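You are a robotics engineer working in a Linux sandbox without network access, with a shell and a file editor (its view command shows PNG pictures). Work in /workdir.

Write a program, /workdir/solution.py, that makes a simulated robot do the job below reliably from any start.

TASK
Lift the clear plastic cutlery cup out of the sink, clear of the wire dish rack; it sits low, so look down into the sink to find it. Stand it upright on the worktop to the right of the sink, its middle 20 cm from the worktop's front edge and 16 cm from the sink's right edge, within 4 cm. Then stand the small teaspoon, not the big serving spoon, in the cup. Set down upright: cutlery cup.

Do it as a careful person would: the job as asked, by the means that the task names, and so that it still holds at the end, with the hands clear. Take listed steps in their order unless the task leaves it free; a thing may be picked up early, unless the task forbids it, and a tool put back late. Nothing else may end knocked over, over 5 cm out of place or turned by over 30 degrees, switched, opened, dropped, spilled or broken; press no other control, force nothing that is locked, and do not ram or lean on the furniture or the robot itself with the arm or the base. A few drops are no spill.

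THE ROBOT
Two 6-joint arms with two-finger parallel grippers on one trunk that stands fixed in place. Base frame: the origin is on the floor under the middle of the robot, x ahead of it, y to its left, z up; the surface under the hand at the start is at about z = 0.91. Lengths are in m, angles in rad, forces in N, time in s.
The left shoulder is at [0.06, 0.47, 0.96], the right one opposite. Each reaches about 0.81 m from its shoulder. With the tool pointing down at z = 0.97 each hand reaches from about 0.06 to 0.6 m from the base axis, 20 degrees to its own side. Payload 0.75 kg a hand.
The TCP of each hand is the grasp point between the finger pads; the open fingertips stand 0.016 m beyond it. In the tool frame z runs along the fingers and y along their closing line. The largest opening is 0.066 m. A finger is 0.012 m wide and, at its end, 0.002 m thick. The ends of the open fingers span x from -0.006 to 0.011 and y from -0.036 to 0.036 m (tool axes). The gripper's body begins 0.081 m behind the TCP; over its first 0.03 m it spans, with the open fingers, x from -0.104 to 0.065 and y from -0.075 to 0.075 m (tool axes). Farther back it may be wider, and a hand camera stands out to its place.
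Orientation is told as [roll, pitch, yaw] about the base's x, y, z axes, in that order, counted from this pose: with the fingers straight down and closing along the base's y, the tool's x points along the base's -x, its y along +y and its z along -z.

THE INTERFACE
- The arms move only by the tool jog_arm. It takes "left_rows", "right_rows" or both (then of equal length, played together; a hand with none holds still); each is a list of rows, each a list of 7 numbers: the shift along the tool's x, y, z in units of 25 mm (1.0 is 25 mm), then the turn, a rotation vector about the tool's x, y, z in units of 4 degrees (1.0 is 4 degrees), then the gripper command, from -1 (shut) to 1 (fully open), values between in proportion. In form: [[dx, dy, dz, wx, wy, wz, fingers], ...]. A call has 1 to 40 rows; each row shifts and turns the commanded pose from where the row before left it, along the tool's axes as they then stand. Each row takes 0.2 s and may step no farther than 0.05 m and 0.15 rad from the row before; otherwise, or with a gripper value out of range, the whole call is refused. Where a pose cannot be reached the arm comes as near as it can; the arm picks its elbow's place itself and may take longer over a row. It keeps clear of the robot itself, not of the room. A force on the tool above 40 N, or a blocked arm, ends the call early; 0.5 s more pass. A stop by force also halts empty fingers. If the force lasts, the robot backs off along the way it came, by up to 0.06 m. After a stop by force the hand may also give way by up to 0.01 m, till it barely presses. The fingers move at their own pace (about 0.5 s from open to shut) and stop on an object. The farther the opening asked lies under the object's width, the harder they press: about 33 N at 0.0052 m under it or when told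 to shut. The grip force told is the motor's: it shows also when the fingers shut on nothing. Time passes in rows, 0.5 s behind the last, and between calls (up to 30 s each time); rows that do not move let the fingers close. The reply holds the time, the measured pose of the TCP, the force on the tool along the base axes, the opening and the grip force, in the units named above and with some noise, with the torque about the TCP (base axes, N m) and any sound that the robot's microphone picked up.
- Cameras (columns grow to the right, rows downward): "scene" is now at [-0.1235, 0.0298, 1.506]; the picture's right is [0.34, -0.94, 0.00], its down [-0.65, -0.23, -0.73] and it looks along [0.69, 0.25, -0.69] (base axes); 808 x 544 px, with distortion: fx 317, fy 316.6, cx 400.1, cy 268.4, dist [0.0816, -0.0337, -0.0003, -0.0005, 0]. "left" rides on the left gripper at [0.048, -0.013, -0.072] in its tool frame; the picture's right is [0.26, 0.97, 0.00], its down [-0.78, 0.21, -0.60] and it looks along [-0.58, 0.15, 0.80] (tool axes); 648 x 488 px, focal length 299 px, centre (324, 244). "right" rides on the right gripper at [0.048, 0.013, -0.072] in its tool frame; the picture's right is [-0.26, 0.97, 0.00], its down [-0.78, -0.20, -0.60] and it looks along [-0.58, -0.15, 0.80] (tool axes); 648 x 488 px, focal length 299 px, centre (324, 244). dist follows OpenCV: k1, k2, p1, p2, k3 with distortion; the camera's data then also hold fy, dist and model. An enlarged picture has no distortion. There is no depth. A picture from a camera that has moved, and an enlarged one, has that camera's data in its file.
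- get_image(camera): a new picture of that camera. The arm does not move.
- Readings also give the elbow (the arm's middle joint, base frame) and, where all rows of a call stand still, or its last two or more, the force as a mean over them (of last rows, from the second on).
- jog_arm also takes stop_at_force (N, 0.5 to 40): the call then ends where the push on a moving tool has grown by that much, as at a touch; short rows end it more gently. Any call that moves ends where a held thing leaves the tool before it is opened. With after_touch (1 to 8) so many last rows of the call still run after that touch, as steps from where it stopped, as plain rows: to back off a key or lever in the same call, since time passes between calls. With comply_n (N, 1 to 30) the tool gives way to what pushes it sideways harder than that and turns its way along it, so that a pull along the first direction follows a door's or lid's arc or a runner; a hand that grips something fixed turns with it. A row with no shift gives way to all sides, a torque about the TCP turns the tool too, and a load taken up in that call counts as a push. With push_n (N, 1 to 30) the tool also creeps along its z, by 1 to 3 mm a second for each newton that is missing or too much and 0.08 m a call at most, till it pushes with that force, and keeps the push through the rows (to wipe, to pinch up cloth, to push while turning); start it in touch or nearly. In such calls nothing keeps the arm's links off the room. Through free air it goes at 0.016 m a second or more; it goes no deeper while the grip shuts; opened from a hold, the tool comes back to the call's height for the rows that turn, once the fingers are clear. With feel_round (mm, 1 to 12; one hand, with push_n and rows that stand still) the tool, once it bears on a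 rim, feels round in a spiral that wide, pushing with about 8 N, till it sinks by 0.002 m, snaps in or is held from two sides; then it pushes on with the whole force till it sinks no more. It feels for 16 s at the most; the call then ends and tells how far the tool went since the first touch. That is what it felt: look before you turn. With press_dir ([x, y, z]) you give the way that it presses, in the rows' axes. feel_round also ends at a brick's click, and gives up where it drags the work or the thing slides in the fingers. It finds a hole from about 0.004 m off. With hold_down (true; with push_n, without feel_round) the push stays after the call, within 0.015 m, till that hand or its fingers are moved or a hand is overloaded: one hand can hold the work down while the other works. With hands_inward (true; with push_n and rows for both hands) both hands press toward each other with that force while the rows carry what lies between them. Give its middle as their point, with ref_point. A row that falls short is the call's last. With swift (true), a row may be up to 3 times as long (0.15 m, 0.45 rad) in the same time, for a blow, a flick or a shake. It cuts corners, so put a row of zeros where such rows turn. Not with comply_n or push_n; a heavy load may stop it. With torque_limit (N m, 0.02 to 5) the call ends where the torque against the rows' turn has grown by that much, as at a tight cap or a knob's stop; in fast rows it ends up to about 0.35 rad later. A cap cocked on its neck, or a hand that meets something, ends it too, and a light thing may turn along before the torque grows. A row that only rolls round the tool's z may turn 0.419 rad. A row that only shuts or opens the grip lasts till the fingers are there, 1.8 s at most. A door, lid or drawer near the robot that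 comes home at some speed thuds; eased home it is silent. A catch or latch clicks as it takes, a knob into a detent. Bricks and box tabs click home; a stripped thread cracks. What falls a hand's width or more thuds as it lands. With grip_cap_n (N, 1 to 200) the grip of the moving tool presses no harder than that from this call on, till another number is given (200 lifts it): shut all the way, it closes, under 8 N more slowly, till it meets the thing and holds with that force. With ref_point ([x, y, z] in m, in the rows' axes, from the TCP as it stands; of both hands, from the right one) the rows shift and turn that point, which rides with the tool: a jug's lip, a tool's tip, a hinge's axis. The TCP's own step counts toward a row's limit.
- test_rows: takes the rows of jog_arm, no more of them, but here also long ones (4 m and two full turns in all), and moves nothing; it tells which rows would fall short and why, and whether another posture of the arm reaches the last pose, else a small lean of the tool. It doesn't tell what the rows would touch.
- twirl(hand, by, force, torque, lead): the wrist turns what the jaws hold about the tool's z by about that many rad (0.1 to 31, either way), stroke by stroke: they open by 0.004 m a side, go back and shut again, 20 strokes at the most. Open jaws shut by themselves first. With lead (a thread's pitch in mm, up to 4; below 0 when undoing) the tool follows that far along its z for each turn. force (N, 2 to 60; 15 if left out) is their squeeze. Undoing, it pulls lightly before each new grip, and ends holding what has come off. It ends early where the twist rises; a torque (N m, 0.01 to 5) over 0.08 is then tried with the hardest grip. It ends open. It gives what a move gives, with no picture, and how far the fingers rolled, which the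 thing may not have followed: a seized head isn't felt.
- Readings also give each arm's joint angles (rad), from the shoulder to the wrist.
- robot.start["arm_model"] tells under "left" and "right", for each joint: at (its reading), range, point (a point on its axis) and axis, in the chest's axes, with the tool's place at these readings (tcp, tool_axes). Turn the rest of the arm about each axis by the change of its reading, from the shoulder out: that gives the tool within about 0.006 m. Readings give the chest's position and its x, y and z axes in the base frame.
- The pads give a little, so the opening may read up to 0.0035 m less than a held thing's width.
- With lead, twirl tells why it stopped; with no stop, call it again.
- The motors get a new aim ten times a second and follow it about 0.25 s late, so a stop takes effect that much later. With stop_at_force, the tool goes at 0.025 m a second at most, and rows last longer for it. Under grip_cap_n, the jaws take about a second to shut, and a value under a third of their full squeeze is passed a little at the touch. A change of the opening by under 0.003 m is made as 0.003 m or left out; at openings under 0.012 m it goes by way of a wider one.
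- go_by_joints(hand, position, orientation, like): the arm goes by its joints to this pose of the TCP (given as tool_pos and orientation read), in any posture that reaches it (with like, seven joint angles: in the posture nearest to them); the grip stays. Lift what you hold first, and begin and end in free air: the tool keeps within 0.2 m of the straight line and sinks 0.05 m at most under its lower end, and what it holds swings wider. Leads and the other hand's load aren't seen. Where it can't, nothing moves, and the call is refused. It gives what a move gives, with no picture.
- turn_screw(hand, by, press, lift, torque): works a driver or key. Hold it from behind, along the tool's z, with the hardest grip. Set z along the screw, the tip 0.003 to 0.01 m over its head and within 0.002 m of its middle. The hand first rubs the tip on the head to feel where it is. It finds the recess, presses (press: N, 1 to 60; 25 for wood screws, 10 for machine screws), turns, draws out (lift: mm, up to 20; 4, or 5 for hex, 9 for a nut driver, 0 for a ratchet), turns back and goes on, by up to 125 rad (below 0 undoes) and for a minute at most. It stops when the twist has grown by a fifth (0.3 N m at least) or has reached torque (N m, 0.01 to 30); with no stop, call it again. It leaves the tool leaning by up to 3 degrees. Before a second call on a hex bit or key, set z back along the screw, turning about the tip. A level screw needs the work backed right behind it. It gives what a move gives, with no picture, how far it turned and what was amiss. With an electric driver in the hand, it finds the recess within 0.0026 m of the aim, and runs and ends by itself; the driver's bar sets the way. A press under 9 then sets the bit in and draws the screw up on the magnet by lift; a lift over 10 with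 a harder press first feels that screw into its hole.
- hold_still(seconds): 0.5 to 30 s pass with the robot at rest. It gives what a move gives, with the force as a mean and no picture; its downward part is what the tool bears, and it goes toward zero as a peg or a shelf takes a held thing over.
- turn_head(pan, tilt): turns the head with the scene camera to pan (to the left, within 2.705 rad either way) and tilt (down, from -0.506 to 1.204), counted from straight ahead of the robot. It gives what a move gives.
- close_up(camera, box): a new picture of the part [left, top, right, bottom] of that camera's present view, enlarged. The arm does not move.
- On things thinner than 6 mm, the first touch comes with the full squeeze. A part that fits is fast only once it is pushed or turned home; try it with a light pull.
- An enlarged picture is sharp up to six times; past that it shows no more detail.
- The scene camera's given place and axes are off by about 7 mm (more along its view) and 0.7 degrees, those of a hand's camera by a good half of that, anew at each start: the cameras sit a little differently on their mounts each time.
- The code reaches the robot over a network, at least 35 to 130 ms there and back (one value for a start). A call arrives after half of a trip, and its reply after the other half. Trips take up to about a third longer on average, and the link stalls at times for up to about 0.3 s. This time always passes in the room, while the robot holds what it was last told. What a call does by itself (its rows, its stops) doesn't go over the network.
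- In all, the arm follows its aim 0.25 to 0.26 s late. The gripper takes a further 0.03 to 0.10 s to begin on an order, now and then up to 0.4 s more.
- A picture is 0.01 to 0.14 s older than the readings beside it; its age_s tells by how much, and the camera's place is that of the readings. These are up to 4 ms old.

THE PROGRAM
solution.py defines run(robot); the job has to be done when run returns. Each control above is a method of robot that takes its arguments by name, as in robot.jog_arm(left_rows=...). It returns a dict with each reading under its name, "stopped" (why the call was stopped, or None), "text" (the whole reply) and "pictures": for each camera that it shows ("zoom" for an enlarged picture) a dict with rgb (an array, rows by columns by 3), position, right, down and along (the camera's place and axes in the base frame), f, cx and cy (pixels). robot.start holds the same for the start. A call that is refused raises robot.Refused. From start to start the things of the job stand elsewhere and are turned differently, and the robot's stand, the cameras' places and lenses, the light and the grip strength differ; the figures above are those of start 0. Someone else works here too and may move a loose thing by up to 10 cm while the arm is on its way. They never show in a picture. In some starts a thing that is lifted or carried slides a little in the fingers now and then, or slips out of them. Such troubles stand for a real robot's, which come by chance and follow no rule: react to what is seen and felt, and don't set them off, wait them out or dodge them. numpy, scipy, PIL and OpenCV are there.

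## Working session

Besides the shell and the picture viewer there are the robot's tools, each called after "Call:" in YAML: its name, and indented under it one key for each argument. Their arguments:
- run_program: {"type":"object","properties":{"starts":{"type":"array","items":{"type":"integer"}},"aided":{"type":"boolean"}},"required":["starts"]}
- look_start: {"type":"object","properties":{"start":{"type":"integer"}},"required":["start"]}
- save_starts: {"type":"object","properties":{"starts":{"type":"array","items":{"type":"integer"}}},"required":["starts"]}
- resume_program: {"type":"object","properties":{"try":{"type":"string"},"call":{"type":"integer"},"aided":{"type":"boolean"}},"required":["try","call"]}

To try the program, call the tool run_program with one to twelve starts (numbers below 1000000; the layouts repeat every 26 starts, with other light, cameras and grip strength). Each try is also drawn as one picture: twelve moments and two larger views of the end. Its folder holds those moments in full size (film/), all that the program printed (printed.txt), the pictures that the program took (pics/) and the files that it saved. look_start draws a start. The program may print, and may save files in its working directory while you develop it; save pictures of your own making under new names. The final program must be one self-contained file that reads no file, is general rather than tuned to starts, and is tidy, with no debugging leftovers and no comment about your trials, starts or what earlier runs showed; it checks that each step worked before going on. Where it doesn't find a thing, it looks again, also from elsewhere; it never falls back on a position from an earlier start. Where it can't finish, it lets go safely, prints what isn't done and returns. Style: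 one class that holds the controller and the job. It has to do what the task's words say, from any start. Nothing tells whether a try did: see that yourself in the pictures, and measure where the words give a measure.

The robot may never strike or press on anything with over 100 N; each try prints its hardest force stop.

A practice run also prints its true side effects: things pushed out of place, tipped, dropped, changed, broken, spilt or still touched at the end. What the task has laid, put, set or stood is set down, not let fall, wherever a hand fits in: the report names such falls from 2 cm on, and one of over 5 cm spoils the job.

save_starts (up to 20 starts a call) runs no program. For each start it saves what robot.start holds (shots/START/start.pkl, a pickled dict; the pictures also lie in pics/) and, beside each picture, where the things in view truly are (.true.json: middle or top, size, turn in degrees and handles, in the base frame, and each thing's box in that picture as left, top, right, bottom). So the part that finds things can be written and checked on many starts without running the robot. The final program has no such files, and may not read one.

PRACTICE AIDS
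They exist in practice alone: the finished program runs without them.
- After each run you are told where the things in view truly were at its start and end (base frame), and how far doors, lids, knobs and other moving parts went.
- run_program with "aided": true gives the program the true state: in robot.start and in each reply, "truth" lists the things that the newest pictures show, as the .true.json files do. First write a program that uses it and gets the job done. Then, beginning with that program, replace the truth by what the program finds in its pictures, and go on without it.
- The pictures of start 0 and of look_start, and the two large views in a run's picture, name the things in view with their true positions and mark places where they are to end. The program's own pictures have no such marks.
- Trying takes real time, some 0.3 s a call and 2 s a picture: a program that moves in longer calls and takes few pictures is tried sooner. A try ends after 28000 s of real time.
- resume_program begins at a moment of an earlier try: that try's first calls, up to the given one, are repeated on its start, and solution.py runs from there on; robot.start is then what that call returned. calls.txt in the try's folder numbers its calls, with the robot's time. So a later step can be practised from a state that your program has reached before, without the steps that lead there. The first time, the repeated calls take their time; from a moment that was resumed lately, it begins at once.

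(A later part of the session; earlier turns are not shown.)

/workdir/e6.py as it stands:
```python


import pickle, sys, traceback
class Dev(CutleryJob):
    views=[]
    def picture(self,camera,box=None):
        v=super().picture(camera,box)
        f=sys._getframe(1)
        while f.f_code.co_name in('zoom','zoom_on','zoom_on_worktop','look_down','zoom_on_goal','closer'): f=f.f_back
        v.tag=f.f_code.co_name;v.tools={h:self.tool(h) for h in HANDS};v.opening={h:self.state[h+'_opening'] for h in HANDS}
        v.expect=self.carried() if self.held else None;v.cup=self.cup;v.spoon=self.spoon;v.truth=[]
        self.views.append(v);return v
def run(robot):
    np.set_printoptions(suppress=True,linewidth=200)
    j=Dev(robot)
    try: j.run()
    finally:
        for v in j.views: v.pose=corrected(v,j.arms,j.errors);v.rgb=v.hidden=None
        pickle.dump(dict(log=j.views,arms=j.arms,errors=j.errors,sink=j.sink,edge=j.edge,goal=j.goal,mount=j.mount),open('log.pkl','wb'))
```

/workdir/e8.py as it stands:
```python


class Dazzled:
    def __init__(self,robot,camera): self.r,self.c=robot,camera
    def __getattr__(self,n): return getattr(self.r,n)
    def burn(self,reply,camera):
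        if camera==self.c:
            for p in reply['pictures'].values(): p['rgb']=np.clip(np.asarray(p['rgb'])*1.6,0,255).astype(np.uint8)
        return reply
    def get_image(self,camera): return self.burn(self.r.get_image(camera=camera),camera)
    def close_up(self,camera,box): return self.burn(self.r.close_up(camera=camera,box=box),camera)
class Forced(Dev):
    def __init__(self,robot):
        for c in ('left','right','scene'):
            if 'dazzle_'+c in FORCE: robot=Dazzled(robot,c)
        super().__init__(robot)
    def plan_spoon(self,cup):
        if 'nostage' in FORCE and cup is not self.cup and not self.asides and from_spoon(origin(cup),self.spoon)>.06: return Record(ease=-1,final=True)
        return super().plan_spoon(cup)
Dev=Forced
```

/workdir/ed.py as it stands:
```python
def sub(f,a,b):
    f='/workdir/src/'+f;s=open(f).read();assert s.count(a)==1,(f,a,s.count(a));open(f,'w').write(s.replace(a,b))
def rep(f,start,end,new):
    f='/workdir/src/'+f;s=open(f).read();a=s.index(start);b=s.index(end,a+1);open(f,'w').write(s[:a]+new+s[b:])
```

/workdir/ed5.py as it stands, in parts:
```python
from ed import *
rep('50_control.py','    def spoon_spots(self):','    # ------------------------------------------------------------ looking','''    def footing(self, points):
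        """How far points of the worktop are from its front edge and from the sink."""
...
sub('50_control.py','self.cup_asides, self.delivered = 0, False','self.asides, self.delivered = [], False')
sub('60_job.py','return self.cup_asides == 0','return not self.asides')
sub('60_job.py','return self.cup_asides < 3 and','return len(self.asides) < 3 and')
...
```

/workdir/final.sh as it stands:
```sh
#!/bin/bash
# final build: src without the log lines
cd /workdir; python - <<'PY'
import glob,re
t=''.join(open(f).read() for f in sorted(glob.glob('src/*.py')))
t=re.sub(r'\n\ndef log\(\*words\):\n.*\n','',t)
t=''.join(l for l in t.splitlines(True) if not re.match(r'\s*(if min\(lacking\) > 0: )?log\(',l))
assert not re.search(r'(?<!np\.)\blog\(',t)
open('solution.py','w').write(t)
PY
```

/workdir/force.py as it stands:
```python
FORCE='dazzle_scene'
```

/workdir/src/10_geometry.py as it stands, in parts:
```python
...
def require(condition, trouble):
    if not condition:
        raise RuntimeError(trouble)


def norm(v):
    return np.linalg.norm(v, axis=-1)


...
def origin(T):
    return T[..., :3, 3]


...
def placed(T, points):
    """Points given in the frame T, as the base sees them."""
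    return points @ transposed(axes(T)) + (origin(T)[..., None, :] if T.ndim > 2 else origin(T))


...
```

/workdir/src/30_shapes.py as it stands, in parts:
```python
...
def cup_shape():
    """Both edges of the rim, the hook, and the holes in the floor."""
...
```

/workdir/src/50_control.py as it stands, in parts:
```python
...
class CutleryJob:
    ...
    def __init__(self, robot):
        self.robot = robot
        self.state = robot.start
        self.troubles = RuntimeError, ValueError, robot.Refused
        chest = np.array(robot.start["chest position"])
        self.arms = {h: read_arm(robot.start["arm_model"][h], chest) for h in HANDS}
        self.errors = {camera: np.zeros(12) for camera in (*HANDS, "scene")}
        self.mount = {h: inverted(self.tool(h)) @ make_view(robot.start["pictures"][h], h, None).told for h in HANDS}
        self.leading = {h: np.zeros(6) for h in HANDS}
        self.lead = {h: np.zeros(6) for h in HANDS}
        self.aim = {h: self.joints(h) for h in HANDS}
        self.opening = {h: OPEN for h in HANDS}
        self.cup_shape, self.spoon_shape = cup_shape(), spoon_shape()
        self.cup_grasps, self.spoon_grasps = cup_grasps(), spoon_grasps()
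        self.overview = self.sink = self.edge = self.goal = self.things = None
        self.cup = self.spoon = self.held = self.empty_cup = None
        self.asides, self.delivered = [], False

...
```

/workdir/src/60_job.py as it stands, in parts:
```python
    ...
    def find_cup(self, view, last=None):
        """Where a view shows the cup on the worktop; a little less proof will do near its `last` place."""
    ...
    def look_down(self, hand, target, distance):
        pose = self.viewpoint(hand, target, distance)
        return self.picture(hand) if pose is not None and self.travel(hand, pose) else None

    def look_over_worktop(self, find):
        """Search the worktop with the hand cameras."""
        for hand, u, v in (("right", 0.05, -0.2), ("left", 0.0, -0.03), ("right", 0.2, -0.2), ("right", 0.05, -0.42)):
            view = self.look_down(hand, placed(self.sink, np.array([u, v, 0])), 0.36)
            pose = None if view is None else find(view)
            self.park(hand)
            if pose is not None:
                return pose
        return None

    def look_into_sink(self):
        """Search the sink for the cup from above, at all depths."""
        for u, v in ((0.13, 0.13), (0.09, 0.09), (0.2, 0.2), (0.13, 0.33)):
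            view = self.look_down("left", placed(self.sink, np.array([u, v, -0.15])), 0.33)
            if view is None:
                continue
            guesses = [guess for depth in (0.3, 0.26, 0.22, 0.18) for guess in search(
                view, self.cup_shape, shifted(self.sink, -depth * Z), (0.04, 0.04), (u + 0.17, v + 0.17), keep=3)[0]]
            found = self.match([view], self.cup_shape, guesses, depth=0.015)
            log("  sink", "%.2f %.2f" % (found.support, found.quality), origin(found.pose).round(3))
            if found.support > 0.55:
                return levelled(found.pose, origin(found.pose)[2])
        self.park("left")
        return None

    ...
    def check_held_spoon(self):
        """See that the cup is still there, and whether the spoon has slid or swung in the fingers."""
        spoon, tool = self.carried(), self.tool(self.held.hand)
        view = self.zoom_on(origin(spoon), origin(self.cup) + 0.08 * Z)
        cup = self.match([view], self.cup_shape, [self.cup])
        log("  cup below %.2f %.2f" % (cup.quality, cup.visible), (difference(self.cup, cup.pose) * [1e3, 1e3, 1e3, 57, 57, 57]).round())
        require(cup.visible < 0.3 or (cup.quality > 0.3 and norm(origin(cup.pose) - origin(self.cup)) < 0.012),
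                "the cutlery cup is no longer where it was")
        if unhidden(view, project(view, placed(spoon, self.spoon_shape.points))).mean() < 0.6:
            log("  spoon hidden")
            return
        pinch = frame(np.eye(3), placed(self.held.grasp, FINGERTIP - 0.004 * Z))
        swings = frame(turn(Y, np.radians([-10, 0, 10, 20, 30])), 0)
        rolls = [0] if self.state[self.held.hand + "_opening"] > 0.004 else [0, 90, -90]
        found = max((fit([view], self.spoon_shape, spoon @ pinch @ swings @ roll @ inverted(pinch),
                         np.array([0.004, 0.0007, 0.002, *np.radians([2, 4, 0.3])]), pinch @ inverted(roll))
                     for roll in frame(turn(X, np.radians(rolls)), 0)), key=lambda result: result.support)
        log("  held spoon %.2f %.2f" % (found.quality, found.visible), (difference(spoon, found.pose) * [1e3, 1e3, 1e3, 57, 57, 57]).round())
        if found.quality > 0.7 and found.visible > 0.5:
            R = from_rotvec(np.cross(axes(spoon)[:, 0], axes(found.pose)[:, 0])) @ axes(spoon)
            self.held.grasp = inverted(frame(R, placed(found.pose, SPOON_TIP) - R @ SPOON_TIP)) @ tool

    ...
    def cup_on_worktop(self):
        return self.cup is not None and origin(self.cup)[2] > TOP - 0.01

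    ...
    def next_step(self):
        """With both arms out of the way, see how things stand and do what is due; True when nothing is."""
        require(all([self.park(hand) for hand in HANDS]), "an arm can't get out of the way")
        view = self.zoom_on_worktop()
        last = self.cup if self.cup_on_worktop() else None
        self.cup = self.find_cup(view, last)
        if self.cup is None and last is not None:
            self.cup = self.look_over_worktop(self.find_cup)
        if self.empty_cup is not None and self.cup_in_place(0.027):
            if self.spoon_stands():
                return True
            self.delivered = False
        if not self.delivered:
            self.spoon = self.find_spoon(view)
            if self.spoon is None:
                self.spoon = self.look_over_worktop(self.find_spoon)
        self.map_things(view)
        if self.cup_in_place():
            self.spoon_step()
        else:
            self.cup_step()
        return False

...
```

View /workdir/v.png

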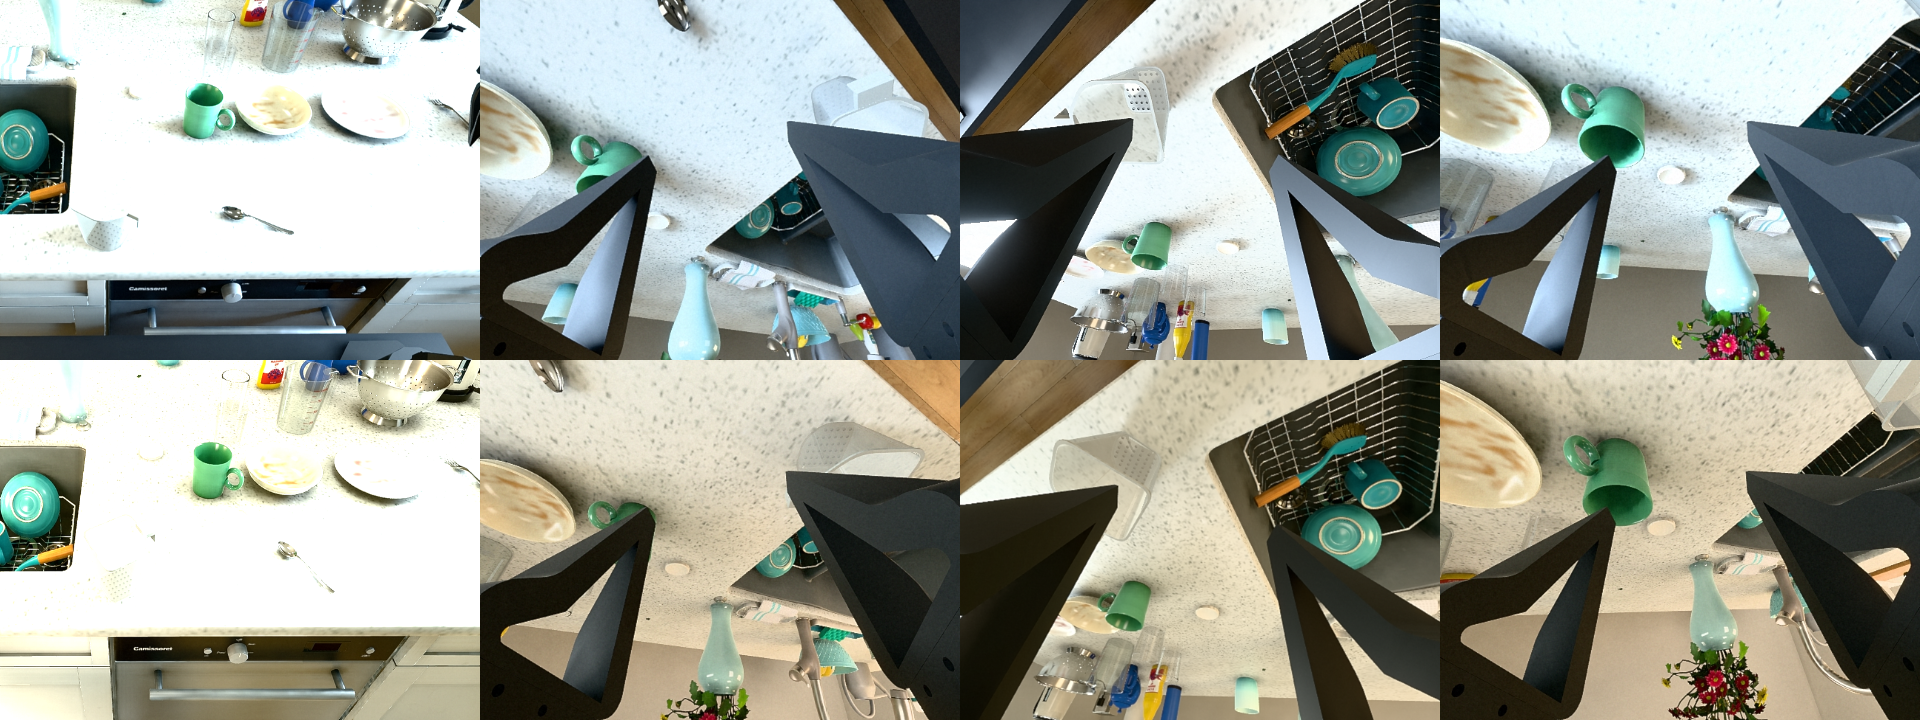

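```bash
cd /workdir; cat src/30_shapes.py
```

```text
# ------------------------------------------------- finding things by edges

def rounded(corners, radii):
    """Outline of a counter-clockwise polygon with rounded corners."""
    corners, points = np.array(corners), []
    for before, corner, after, radius in zip(np.roll(corners, 1, 0), corners, np.roll(corners, -1, 0), radii):
        a, b = unit(corner - before), unit(after - corner)
        bend = np.arccos(a @ b)
        middle = corner + radius / np.cos(bend / 2) * unit(b - a)
        angles = heading(a) - np.pi / 2 + np.linspace(0, bend, 9)
        points += list(middle + radius * np.stack([np.cos(angles), np.sin(angles)], -1))
    return np.array(points + points[:1])


def outline(*lines):
    """Points, directions and weights from (polyline, heights, spacing, weight as an edge, weight as dark)."""
    points, ways, weights = [], [], []
    for line, height, spacing, *weight in lines:
        line = np.column_stack([line, np.broadcast_to(height, len(line))])
        length = np.r_[0, np.cumsum(norm(np.diff(line, axis=0)))]
        marks = np.linspace(0, length[-1], round(length[-1] / spacing) + 1)
        ends = np.stack([np.interp(marks, length, values) for values in line.T], -1)
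        points += list((ends[1:] + ends[:-1]) / 2)
        ways += list(unit(np.diff(ends, axis=0)))
        weights += [weight] * (len(ends) - 1)
    edges, shades = np.array(weights).T
    return Record(points=np.array(points), ways=np.array(ways), edges=edges, shades=shades)


def oval(middle, radii):
    angles = np.linspace(0, 2 * np.pi, 41)
    return middle + np.stack([np.cos(angles), np.sin(angles)], -1) * radii


def cup_shape():
    """Both edges of the rim, the hook, and the holes in the floor."""
    lines = []
    for inset in (0.0, 0.0029):
        far, near, side, cut = 0.047 - inset, 0.0545 - inset, 0.0487 - inset, 0.0737 - 1.41 * inset
        rim = rounded([(far, -side), (far, side), (-near, side), (-near, near - cut), (side - cut, -side)],
                      np.array([0.013, 0.013, 0.013, 0.028, 0.028]) - inset)
        lines.append((rim, CUP_HEIGHT, 0.004, 1.0, 0))
    hook = [(0.0165, -0.05), (0.0165, -0.067), (-0.0165, -0.067), (-0.0165, -0.05)]
    lines.append((hook, CUP_HEIGHT, 0.0033, 1.5, 0))
    for row, column in itertools.product(range(6), range(7)):
        if row + column > 1:
            lines.append((oval([0.0099 * (row - 2.5), 0.00795 * (column - 3)], 0.0022), CUP_FLOOR, 0.0035, 0.4, 0))
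    shape = outline(*lines)
    shape.name, shape.level, shape.middle = "cutlery cup", CUP_HEIGHT, CUP_HEIGHT / 2 * Z
    shape.lowest = np.array([[x, y, 0] for x in (-0.035, 0.035) for y in (-0.035, 0.035)])
    shape.ajar, shape.sure, shape.rocks = 0.036, 0.38, 1
    return shape


def spoon_shape():
    """Handle and bowl, darker than the worktop; a handle longer than a teaspoon's counts against it."""
    x = np.array([-0.069, -0.0675, -0.064, -0.055, -0.04, -0.015, 0.005, 0.016, 0.022])
    y = np.array([0.0, 0.0029, 0.0042, 0.0043, 0.0038, 0.0028, 0.0021, 0.0019, 0.0022])
    z = np.array([0.004, 0.0035, 0.003, 0.003, 0.0045, 0.0085, 0.012, 0.013, 0.0115])
    lines = [(oval([0.046, 0], np.array([0.0235, 0.0143]) + out), 0.0095, spacing, edge, dark)
             for out, spacing, edge, dark in ((0, 0.002, 1, 0), (-0.004, 0.004, 0, 2), (0.007, 0.0063, 0, -2))]
    lines += [(np.stack([x, 0 * y], -1), z, 0.003, 0, 3), ([(-0.1, 0), (-0.076, 0)], 0.004, 0.003, 0, -2)]
    for side in (-1, 1):
        lines.append((np.stack([x, side * y], -1), z, 0.002, 1, 0))
        lines.append((np.stack([x, side * (y + 0.007)], -1), z, 0.006, 0, -2.5))
    shape = outline(*lines)
    shape.name, shape.level, shape.middle = "teaspoon", 0.008, 0.007 * Z
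    shape.lowest = np.linspace(-SPOON_HALF, SPOON_HALF + 0.01, 6)[:, None] * X
    shape.ajar, shape.sure, shape.rocks = 0.024, 0.65, 8
    return shape


def edge_field(colour):
    """Edge strength 0..1 as a vector at twice the edge's angle, and the darkness 0..1 of narrow things."""
    level = blur(np.log(colour.astype(np.float32) + 40), 0.9)
    across, down = (cv2.Sobel(level, -1, *order, scale=1 / 8) for order in ((1, 0), (0, 1)))
    field = np.stack([(down ** 2 - across ** 2).mean(-1), -2 * (across * down).mean(-1)], -1)
    strength = np.sqrt(norm(field))[..., None]
    dark = cv2.morphologyEx(level.mean(-1), cv2.MORPH_BLACKHAT, np.ones((61, 61), np.uint8))
    return np.dstack([field / (strength * (strength + 0.015) + 1e-9), np.minimum(dark / 0.5, 1)])


def doubled(ways):
    ways = unit(ways)
    return np.stack([ways[..., 0] ** 2 - ways[..., 1] ** 2, 2 * ways[..., 0] * ways[..., 1]], -1)


def unhidden(view, pixels):
    return in_picture(view, pixels) & (sample(view.hidden, pixels) == 0)


def search(view, shape, base, low, high, keep, turns=range(0, 360, 4)):
    """The likeliest upright poses of a shape with its foot on a rectangle of the frame `base`, and their scores."""
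    step, reach = 0.0015, 70
    plane = shifted(base, shape.level * Z)
    grid = plane_grid(plane, np.array(low) - reach * step, np.array(high) + reach * step, step / 2)
    pixels = project(view, grid)
    field = edge_field(sample(view.rgb, pixels)) * cv2.erode(unhidden(view, pixels).astype(np.uint8), None)[..., None]
    field = blur(field, 2.0)[::2, ::2].copy()
    near = np.abs(shape.points[:, 2] - shape.level) < 0.02
    middle = frame(axes(base), grid.mean((0, 1)) - shape.level * Z)
    eye, headings, scores = origin(view.pose), turn(Z, np.radians(turns)), []
    for R in headings:
        points = on_plane(eye, placed(middle, shape.points[near] @ R.T) - eye, plane[2, 3])
        cells = np.rint(placed(inverted(middle), points)[:, :2] / step).astype(int) + reach
        template = np.zeros((2 * reach + 1, 2 * reach + 1, 3), np.float32)
        values = np.column_stack([doubled((shape.ways @ R.T)[:, 1::-1]) * shape.edges[:, None], shape.shades])[near]
        np.add.at(template, tuple(np.clip(cells, 0, 2 * reach).T), values / shape.edges.sum())
        scores.append(cv2.matchTemplate(field, template, cv2.TM_CCORR))
    scores = np.array(scores)
    peaks = np.argwhere(scores == ndimage.maximum_filter(scores, (5, 17, 17), mode="wrap"))
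    k, i, j = peaks[np.argsort(-scores[tuple(peaks.T)])[:keep]].T
    return base @ frame(headings[k], np.stack([low[0] + i * step, low[1] + j * step, 0 * k], -1)), scores[k, i, j]


def edge_maps(view, point):
    """A view's edge field at 0.5 mm a pixel around a point: sharp, soft and very soft."""
    scale = min(norm(point - origin(view.pose)) / view.f[0] / 0.0005, 1.5)
    image = cv2.resize(view.rgb, None, fx=scale, fy=scale,
                       interpolation=cv2.INTER_AREA if scale < 1 else cv2.INTER_CUBIC)
    clear = cv2.erode(cv2.resize(1 - view.hidden, image.shape[1::-1]), None, borderValue=0)[..., None]
    field = np.concatenate([edge_field(image) * clear, clear], -1).astype(np.float32)
    return Record(view=view, scale=scale, levels=[field, blur(field, 2.0), blur(field, 5.0)])


def edge_support(maps, shape, poses, level):
    """For each pose, the weight of its edges that the views bear out, and of those they can see."""
    points, ahead = placed(poses, shape.points), placed(poses, shape.points + 0.001 * shape.ways)
    support = visible = 0
    for m in maps:
        pixels = project(m.view, points)
        values = sample(m.levels[level], (pixels + 0.5) * m.scale - 0.5)
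        along = (values[..., :2] * doubled(project(m.view, ahead) - pixels)).sum(-1)
        support = support + along @ shape.edges + values[..., 2] @ shape.shades
        visible = visible + values[..., 3] @ shape.edges
    return support / shape.edges.sum(), visible / shape.edges.sum()


def fit(views, shape, guesses, spread, hinge=None):
    """The pose near one of the guesses whose edges the views bear out best.

    `spread` is how far it may be off along and about the axes of `hinge`, a frame on the shape.
    """
    maps = [edge_maps(view, placed(guesses[0], shape.level * Z)) for view in views]
    hinge = frame(np.eye(3), shape.middle) if hinge is None else hinge
    random, results = np.random.default_rng(0), []
    for guess in guesses:
        mean, scatter = np.zeros(6), np.eye(6)
        for level in (2, 2, 2, 1, 1, 1, 1, 0, 0, 0, 0):
            tries = random.multivariate_normal(mean, scatter, 300)
            poses = nudged(guess @ hinge, tries * spread) @ inverted(hinge)
            support, visible = edge_support(maps, shape, poses, level)
            merit = support - 0.1 * visible - 0.003 * (tries ** 2).sum(1)
            best = tries[np.argsort(-merit)[:24]]
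            scatter = 0.3 * scatter + 0.7 * (best - mean).T @ (best - mean) / len(best)
            mean = best.mean(0)
        pose = nudged(guess @ hinge, mean * spread) @ inverted(hinge)
        support, visible = (value[0] for value in edge_support(maps, shape, pose[None], 0))
        results.append(Record(pose=pose, support=support, visible=visible, quality=support / (visible + 0.03)))
    return max(results, key=lambda result: result.support - 0.1 * result.visible)


def clutter(view, spoon):
    """The share of the ground around a lying spoon that has sharp outlines, unlike specks and soft shadows."""
    grid = plane_grid(spoon, (-0.11, -0.045), (0.11, 0.046), 0.002)
    ring = (from_spoon(grid, spoon) > 0.022) & unhidden(view, project(view, grid))
    level = np.log(cv2.medianBlur(rectify(view, grid)[0].astype(np.uint8), 7) + np.float32(20)).mean(-1)
    return (np.abs(level - masked_blur(level, ring, 4.0))[ring] > 0.05).mean() if ring.any() else 1.0


def arm_outlines(arm, q, opening):
    """Groups of points whose hulls cover the two fingers, the gripper's body and the links."""
    tool = forward(arm, q)
    sections = (0.007, 0.004, 0.018), (0.014, 0.024, -0.025), (0.024, 0.046, -0.045)
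    finger = np.array([[FINGERTIP[0] + i * x, opening / 2 + y, z]
                       for x, out, z in sections for i in (-1, 1) for y in (-0.001, out)])
    cube = np.array(list(itertools.product((-0.04, 0.04), repeat=3)))
    joints = [origin(backed(tool, 0.12)), origin(backed(tool, arm.hand)), elbow_of(arm, q), arm.shoulder]
    links = [np.concatenate([a + cube, b + cube]) for a, b in zip(joints, joints[1:])]
    return [placed(tool, finger), placed(tool, finger * [1, -1, 1]), placed(tool, BODY), *links]


def changes(view, earlier):
    """A view that is plain grey except where it differs from an earlier one of the same scene."""
    ratio = (view.rgb + 20.0) / (earlier.rgb + 20.0)
    grey = 200 * ratio / np.median(ratio, (0, 1)) - 20
    return altered(view, rgb=np.clip(grey, 0, 255).astype(np.uint8))


def covered(view, groups):
    """Mask of the pixels that the hulls of the groups of points cover."""
    mask = np.zeros(view.rgb.shape[:2], np.uint8)
    for points in groups:
        pixels = np.clip(project(view, points), -3e4, 3e4).astype(np.int32)
        cv2.fillConvexPoly(mask, cv2.convexHull(pixels), 1)
    return mask
```

```bash
cd /workdir; cat > ed6.py <<'E'
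from ed import *
rep('60_job.py','    def look_over_worktop(self, find):','            pose = None if view is None','''    def look_over_worktop(self, find, likely=None):
        """Search the worktop with the hand cameras, beginning at a `likely` point."""
        looks = [] if likely is None else [(hand, likely, 0.28) for hand in ("right", "left")]
        looks += [(hand, placed(self.sink, np.array([u, v, 0])), 0.36) for hand, u, v in (
            ("right", 0.05, -0.2), ("left", 0.0, -0.03), ("right", 0.2, -0.2), ("right", 0.05, -0.42))]
        for hand, target, distance in looks:
            view = self.look_down(hand, target, distance)
''')
sub('60_job.py','''        last = self.cup if self.cup_on_worktop() else None
        self.cup = self.find_cup(view, last)
        if self.cup is None and last is not None:
            self.cup = self.look_over_worktop(self.find_cup)
''','''        self.cup = self.locate_cup(view)
''')
sub('60_job.py','''    def look_into_sink(self):''','''    def locate_cup(self, view):
        """The cup on the worktop, from a scene view or, if it stood there and doesn't show, from the hands."""
        last = self.cup if self.cup_on_worktop() else None
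        cup = self.find_cup(view, last)
        self.cup_shows = cup is not None
        if cup is None and last is not None:
            return self.look_over_worktop(lambda near: self.find_cup(near, last), placed(last, self.cup_shape.middle))
        return cup

    def look_into_sink(self):''')
sub('60_job.py','''        require(cup.visible < 0.3 or (cup.quality > 0.3 and norm(origin(cup.pose) - origin(self.cup)) < 0.012),
                "the cutlery cup is no longer where it was")
''','''        if self.cup_shows and cup.visible > 0.3:
            require(cup.quality > 0.3 and norm(origin(cup.pose) - origin(self.cup)) < 0.012,
                    "the cutlery cup is no longer where it was")
''')
sub('50_control.py','self.asides, self.delivered = [], False','self.asides, self.cup_shows, self.delivered = [], False, False')
E
python ed6.py; ./build.sh e6.py e8.py force.py; python -c "import solution"; awk 'length>119 && !/log\(/ {print FILENAME":"FNR}' src/*.py
```

```text
(no output)
```

Call:
run_program:
  starts: [424,430,437]
  aided: true

```text
start 424: the program ran to its end; ended at 316 s after 191 calls; force stops 0; side effects: none; picture: runs/028_start424/film.png
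truly, at the start (base frame, m): cutlery cup middle [0.468, 0.162, 0.709], turned -95.0 degrees; teaspoon middle [0.345, -0.297, 0.917], turned 69.0 degrees; dishwasher power button middle [0.292, -0.205, 0.771], slid to -0.0 (shut 0.0, open 0.002); dishwasher program dial middle [0.283, -0.265, 0.777], turned to 0.0 degrees (shut 0.0, open 240.0); green mug middle [0.601, -0.246, 0.955], turned -120.0 degrees
truly, at the end (base frame, m): cutlery cup middle [0.445, -0.076, 0.964], turned 130.0 degrees; right worktop top [0.58, -0.63, 0.91], turned -90.0 degrees; teaspoon middle [0.474, -0.071, 0.979], turned -143.0 degrees; cutlery cup top [0.448, -0.083, 0.914], turned 134.0 degrees; dishwasher start button middle [0.292, -0.545, 0.771], slid to -0.0 (shut 0.0, open 0.002); side plate middle [0.65, -0.65, 0.92], turned -90.0 degrees; cream bowl middle [0.64, -0.41, 0.932], turned -90.0 degrees
truly, parts that move: dishwasher power button slides from 0 (shut) to 2 (open) mm: -0 at the start, -0 to -0 on the way, -0 at the end; dishwasher program dial turns from 0 (shut) to 240 (open) degrees: 0 at the start, 0 to 0 on the way, 0 at the end; dishwasher start button slides from 0 (shut) to 2 (open) mm: -0 at the start, -0 to -0 on the way, -0 at the end; disposer button slides from 0 (shut) to 5 (open) mm: -0 at the start, -0 to -0 on the way, -0 at the end; tap lever turns from 0 (shut) to 30 (open) degrees: -0 at the start, -0 to -0 on the way, -0 at the end; right sink cupboard door turns from 0 (shut) to 108 (open) degrees: 0 at the start, 0 to 0 on the way, 0 at the end
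Setback: the cutlery cup is no longer where it was
Done: the cutlery cup stands in its place with the teaspoon in it.

start 430: the program ran to its end; ended at 324 s after 196 calls; force stops 0; side effects: none; picture: runs/028_start430/film.png
truly, at the start (base frame, m): cutlery cup middle [0.468, 0.362, 0.709], turned -95.0 degrees; right worktop top [0.58, -0.43, 0.91], turned -90.0 degrees; teaspoon middle [0.3, -0.143, 0.917], turned 63.0 degrees; cutlery cup top [0.471, 0.369, 0.66], turned -90.0 degrees; dishwasher start button middle [0.292, -0.345, 0.771], slid to -0.0 (shut 0.0, open 0.002); serving spoon middle [0.37, -0.758, 0.916], turned -90.0 degrees; side plate middle [0.65, -0.45, 0.92], turned -90.0 degrees; dish brush middle [0.546, 0.423, 0.722], turned -89.0 degrees
truly, at the end (base frame, m): cutlery cup middle [0.45, 0.115, 0.964], turned -70.0 degrees; right worktop top [0.58, -0.43, 0.91], turned -90.0 degrees; teaspoon middle [0.451, 0.108, 0.976], turned 133.0 degrees; cutlery cup top [0.449, 0.122, 0.914], turned -65.0 degrees; serving spoon middle [0.37, -0.758, 0.916], turned -90.0 degrees; dishwasher start button middle [0.292, -0.345, 0.771], slid to -0.0 (shut 0.0, open 0.002); side plate middle [0.65, -0.45, 0.92], turned -90.0 degrees
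truly, parts that move: dishwasher start button slides from 0 (shut) to 2 (open) mm: -0 at the start, -0 to -0 on the way, -0 at the end; dishwasher program dial turns from 0 (shut) to 240 (open) degrees: 0 at the start, 0 to 0 on the way, 0 at the end; dishwasher power button slides from 0 (shut) to 2 (open) mm: -0 at the start, -0 to -0 on the way, -0 at the end; disposer button slides from 0 (shut) to 5 (open) mm: -0 at the start, -0 to -0 on the way, -0 at the end; tap lever turns from 0 (shut) to 30 (open) degrees: -0 at the start, -0 to -0 on the way, -0 at the end; temperature collar turns from 0 (shut) to 90 (open) degrees: -0 at the start, -0 to -0 on the way, -0 at the end; tap spout turns from 0 (shut) to 60 (open) degrees: 0 at the start, 0 to 0 on the way, 0 at the end; right sink cupboard door turns from 0 (shut) to 108 (open) degrees: 0 at the start, 0 to 0 on the way, 0 at the end
Setback: the fingers missed the teaspoon
Done: the cutlery cup stands in its place with the teaspoon in it.

start 437: the program ran to its end; ended at 270 s after 161 calls; force stops 0; side effects: none; picture: runs/028_start437/film.png
truly, at the start (base frame, m): cutlery cup middle [0.518, 0.212, 0.709], turned -95.0 degrees; right worktop top [0.63, -0.58, 0.91], turned -90.0 degrees; teaspoon middle [0.424, -0.339, 0.917], turned 33.0 degrees; dishwasher power button middle [0.342, -0.155, 0.771], slid to -0.0 (shut 0.0, open 0.002); dishwasher program dial middle [0.333, -0.215, 0.777], turned to 0.0 degrees (shut 0.0, open 240.0); green mug middle [0.651, -0.196, 0.955], turned -120.0 degrees
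truly, at the end (base frame, m): cutlery cup middle [0.492, -0.035, 0.964], turned -90.0 degrees; right worktop top [0.63, -0.58, 0.91], turned -90.0 degrees; teaspoon middle [0.496, -0.002, 0.977], turned -110.0 degrees; dishwasher start button middle [0.342, -0.495, 0.771], slid to -0.0 (shut 0.0, open 0.002)
truly, parts that move: dishwasher power button slides from 0 (shut) to 2 (open) mm: -0 at the start, -0 to -0 on the way, -0 at the end; dishwasher program dial turns from 0 (shut) to 240 (open) degrees: 0 at the start, 0 to 0 on the way, 0 at the end; dishwasher start button slides from 0 (shut) to 2 (open) mm: -0 at the start, -0 to -0 on the way, -0 at the end; disposer button slides from 0 (shut) to 5 (open) mm: -0 at the start, -0 to -0 on the way, -0 at the end; tap lever turns from 0 (shut) to 30 (open) degrees: -0 at the start, -0 to -0 on the way, -0 at the end; right sink cupboard door turns from 0 (shut) to 108 (open) degrees: 0 at the start, 0 to 0 on the way, 0 at the end
Done: the cutlery cup stands in its place with the teaspoon in it.
```

```bash
cd /workdir
./final.sh; python -c "import solution"; cp solution.py old/final4.py; wc -l solution.py; awk 'length>119 {print FNR": "length}' solution.py; grep -n "open(\|[^.]log(\|truth\|pickle" solution.py; python -m pyflakes solution.py 2>&1 | head; python - <<'E'
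import ast,re
s=open('solution.py').read();t=ast.parse(s)
names=[n.name for n in ast.walk(t) if isinstance(n,ast.FunctionDef)]+[x.id for n in t.body if isinstance(n,ast.Assign) for g in n.targets for x in ast.walk(g) if isinstance(x,ast.Name)]
print([n for n in names if len(re.findall(r'\b'+n+r'\b',s))<2])
for f in ast.walk(t):
    if isinstance(f,ast.FunctionDef):
        st={x.id for x in ast.walk(f) if isinstance(x,ast.Name) and isinstance(x.ctx,ast.Store)}|{a.arg for a in f.args.args};ld={x.id for x in ast.walk(f) if isinstance(x,ast.Name) and isinstance(x.ctx,ast.Load)}
        if st-ld-{'_'}: print(f.name,st-ld)
E
sed -n 1,200p solution.py
```

```text
1484 solution.py
python3.13: No module named pyflakes
['__init__']
"""Take the cutlery cup out of the sink, stand it on the worktop and stand the teaspoon in it.

Poses are 4 x 4 matrices in the base frame; most helpers also take whole arrays of them.
"""
import itertools
from contextlib import suppress
from types import SimpleNamespace as Record

import cv2
import numpy as np
from scipy import ndimage
from scipy.optimize import least_squares
from scipy.spatial.transform import Rotation

HANDS = ("left", "right")
X, Y, Z = np.eye(3)

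# The job: worktop height, and the cup's place from the front edge and from the sink.
TOP = 0.91
FROM_EDGE, FROM_SINK = 0.20, 0.16
BACK_ROW = 0.50  # the hands keep out of the back of the worktop, this far from its edge
WORK_AREA = (-0.14, -0.72), (0.42, 0.10)  # from the sink's front right corner: away, and to the left

# The arms.
TOOL_DOWN = np.diag([-1.0, 1.0, -1.0])
JOINTS = [0, 1, 3, 4, 5, 6]
SAG = np.radians([0.0, 1.2, 0.35, 0.0, 0.0, 0.0])
FRICTION = np.radians([0.17, 0.95, 0.38, 0.15, 0.28, 0.18])
EASY_RANGE = np.array([[-2.0, 2.0], [-1.3, 1.2], [0.65, 2.7], [-2.6, 2.6], [0.2, 2.16], [-3.0, 3.0]])
OPEN, SHUT = 0.066, 0.0
FINGERTIP = np.array([0.0037, 0.0, 0.016])
TIP_CORNERS = np.array([[x, y, 0.016] for y in (-0.033, 0.033) for x in (0.0085, -0.001)])
FINGERS = np.array([[0.003 + i * x, j * y, z] for x, y, z in ((0.005, 0.021, 0.016), (0.011, 0.034, -0.02),
                    (0.017, 0.048, -0.05)) for i in (-1, 1) for j in (-1, 0, 1)])
BODY = np.array([[x, y, z] for x in (-0.106, -0.05, 0.01, 0.067) for y in (-0.077, -0.026, 0.026, 0.077)
                 for z in (-0.08, -0.125)] + [[0.06, y, -0.062] for y in (-0.03, 0.03)])

# The cup, from the middle of its foot: the hook is on its -y side.
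CUP_HEIGHT, CUP_FLOOR, CUP_TAPER = 0.108, 0.006, np.radians(8)

# The teaspoon, from the worktop under its middle: the bowl is toward +x.
SPOON_HALF = 0.07
SPOON_TIP = np.array([SPOON_HALF, 0, 0.009])


# ---------------------------------------------------------------- geometry

def require(condition, trouble):
    if not condition:
        raise RuntimeError(trouble)


def norm(v):
    return np.linalg.norm(v, axis=-1)


def unit(v):
    return v / np.maximum(norm(v), 1e-12)[..., None]


def apply(R, v):
    return np.einsum("...ij,...j->...i", R, v)


def transposed(R):
    return np.swapaxes(R, -1, -2)


def turn(axis, angle):
    """Rotation matrices about a unit axis, for any array of angles."""
    K = np.cross(np.eye(3), axis)
    angle = np.asarray(angle, float)[..., None, None]
    return np.eye(3) + np.sin(angle) * K + (1 - np.cos(angle)) * (K @ K)


def from_rotvec(v):
    return Rotation.from_rotvec(v).as_matrix()


def to_rotvec(R):
    return Rotation.from_matrix(R).as_rotvec()


def heading(v):
    return np.arctan2(v[..., 1], v[..., 0])


def frame(R, p):
    T = np.zeros(np.broadcast_shapes(np.shape(R)[:-2], np.shape(p)[:-1]) + (4, 4))
    T[..., :3, :3], T[..., :3, 3], T[..., 3, 3] = R, p, 1
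    return T


def origin(T):
    return T[..., :3, 3]


def axes(T):
    return T[..., :3, :3]


def inverted(T):
    return frame(transposed(axes(T)), -apply(transposed(axes(T)), origin(T)))


def placed(T, points):
    """Points given in the frame T, as the base sees them."""
    return points @ transposed(axes(T)) + (origin(T)[..., None, :] if T.ndim > 2 else origin(T))


def shifted(T, shift):
    return frame(axes(T), origin(T) + shift)


def levelled(T, height):
    """The upright pose with the same place and heading, at the given height."""
    return frame(turn(Z, heading(axes(T)[:, 0])), [*origin(T)[:2], height])


def backed(T, distance):
    """A tool pose drawn back along its fingers."""
    return shifted(T, -distance * axes(T)[..., 2])


def nudged(T, change):
    """A pose shifted and turned a little in its own axes."""
    return T @ frame(from_rotvec(change[..., 3:]), change[..., :3])


def difference(start, end):
    """Shift and rotation vector from one pose to another, in the first one's axes."""
    step = inverted(start) @ end
    return np.concatenate([origin(step), to_rotvec(axes(step))], -1)


def between(start, end, shares):
    """Poses at the given shares of the straight way from one pose to another."""
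    return nudged(start, np.asarray(shares)[:, None] * difference(start, end))


def eased(count):
    """Shares of a way for rows that start and end gently."""
    speed = np.minimum(np.minimum(np.arange(count), np.arange(count)[::-1]) + 1, 3)
    return np.cumsum(speed) / speed.sum()


# -------------------------------------------------------------- kinematics

def read_arm(model, chest):
    """Shoulder, link lengths and joint senses of one arm."""
    points, at = np.array(model["point"]) + chest, model["at"]
    upper = points[3] - points[1]
    lean = np.arctan2(np.cross(Z, upper) @ model["axis"][1], upper[2])
    return Record(shoulder=points[1], sense=np.sign(model["axis"][0][2]), upper=norm(upper),
                  crank=lean - at[1], fore=norm(points[5] - points[3]),
                  hand=norm(np.array(model["tcp"]) + chest - points[5]))


def elbow_of(arm, q):
    return arm.shoulder + arm.upper * (turn(Z, arm.sense * q[..., 0]) @ turn(Y, q[..., 1] + arm.crank))[..., 2]


def forward(arm, q):
    """Tool pose at the joint angles q."""
    fore = turn(Z, arm.sense * q[..., 0]) @ turn(Y, q[..., 1] + q[..., 2])
    R = fore @ turn(Z, arm.sense * q[..., 3]) @ turn(Y, q[..., 4]) @ turn(Z, arm.sense * q[..., 5])
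    return frame(R, elbow_of(arm, q) + arm.fore * fore[..., 2] + arm.hand * R[..., 2])


def inverse(arm, T):
    """Joint angles for a tool pose, with the elbow up; NaN out of reach."""
    w = origin(backed(T, arm.hand)) - arm.shoulder
    d = norm(w)
    with np.errstate(invalid="ignore"):
        lift = np.arccos((arm.upper ** 2 + d ** 2 - arm.fore ** 2) / (2 * arm.upper * d))
        drop = np.arccos((arm.fore ** 2 + d ** 2 - arm.upper ** 2) / (2 * arm.fore * d))
    slope = np.arccos(w[..., 2] / d)
    shoulder = slope - lift - arm.crank
    W = transposed(turn(Z, heading(w)) @ turn(Y, slope + drop)) @ axes(T)
    roll = heading(W[..., 2])
    V = turn(Z, -roll) @ W
    return np.stack([arm.sense * heading(w), shoulder, slope + drop - shoulder, arm.sense * roll,
                     np.arctan2(V[..., 0, 2], V[..., 2, 2]),
                     arm.sense * np.arctan2(V[..., 1, 0], V[..., 1, 1])], -1)


def slack(q):
    """Least angle that the joints have left before a limit, full stretch or a straight wrist."""
    return np.nan_to_num(np.minimum(q - EASY_RANGE[:, 0], EASY_RANGE[:, 1] - q).min(-1), nan=-1.0)


def gap(beside, above):
    """Signed distance to an upright prism, from the distances beside it and above it."""
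    return np.where((beside > 0) & (above > 0), np.hypot(beside, above), np.maximum(beside, above))


# ----------------------------------------------------------------- cameras

def make_view(picture, camera, q):
    """A picture with its camera's pose as told; calibration corrects `pose` later."""
```

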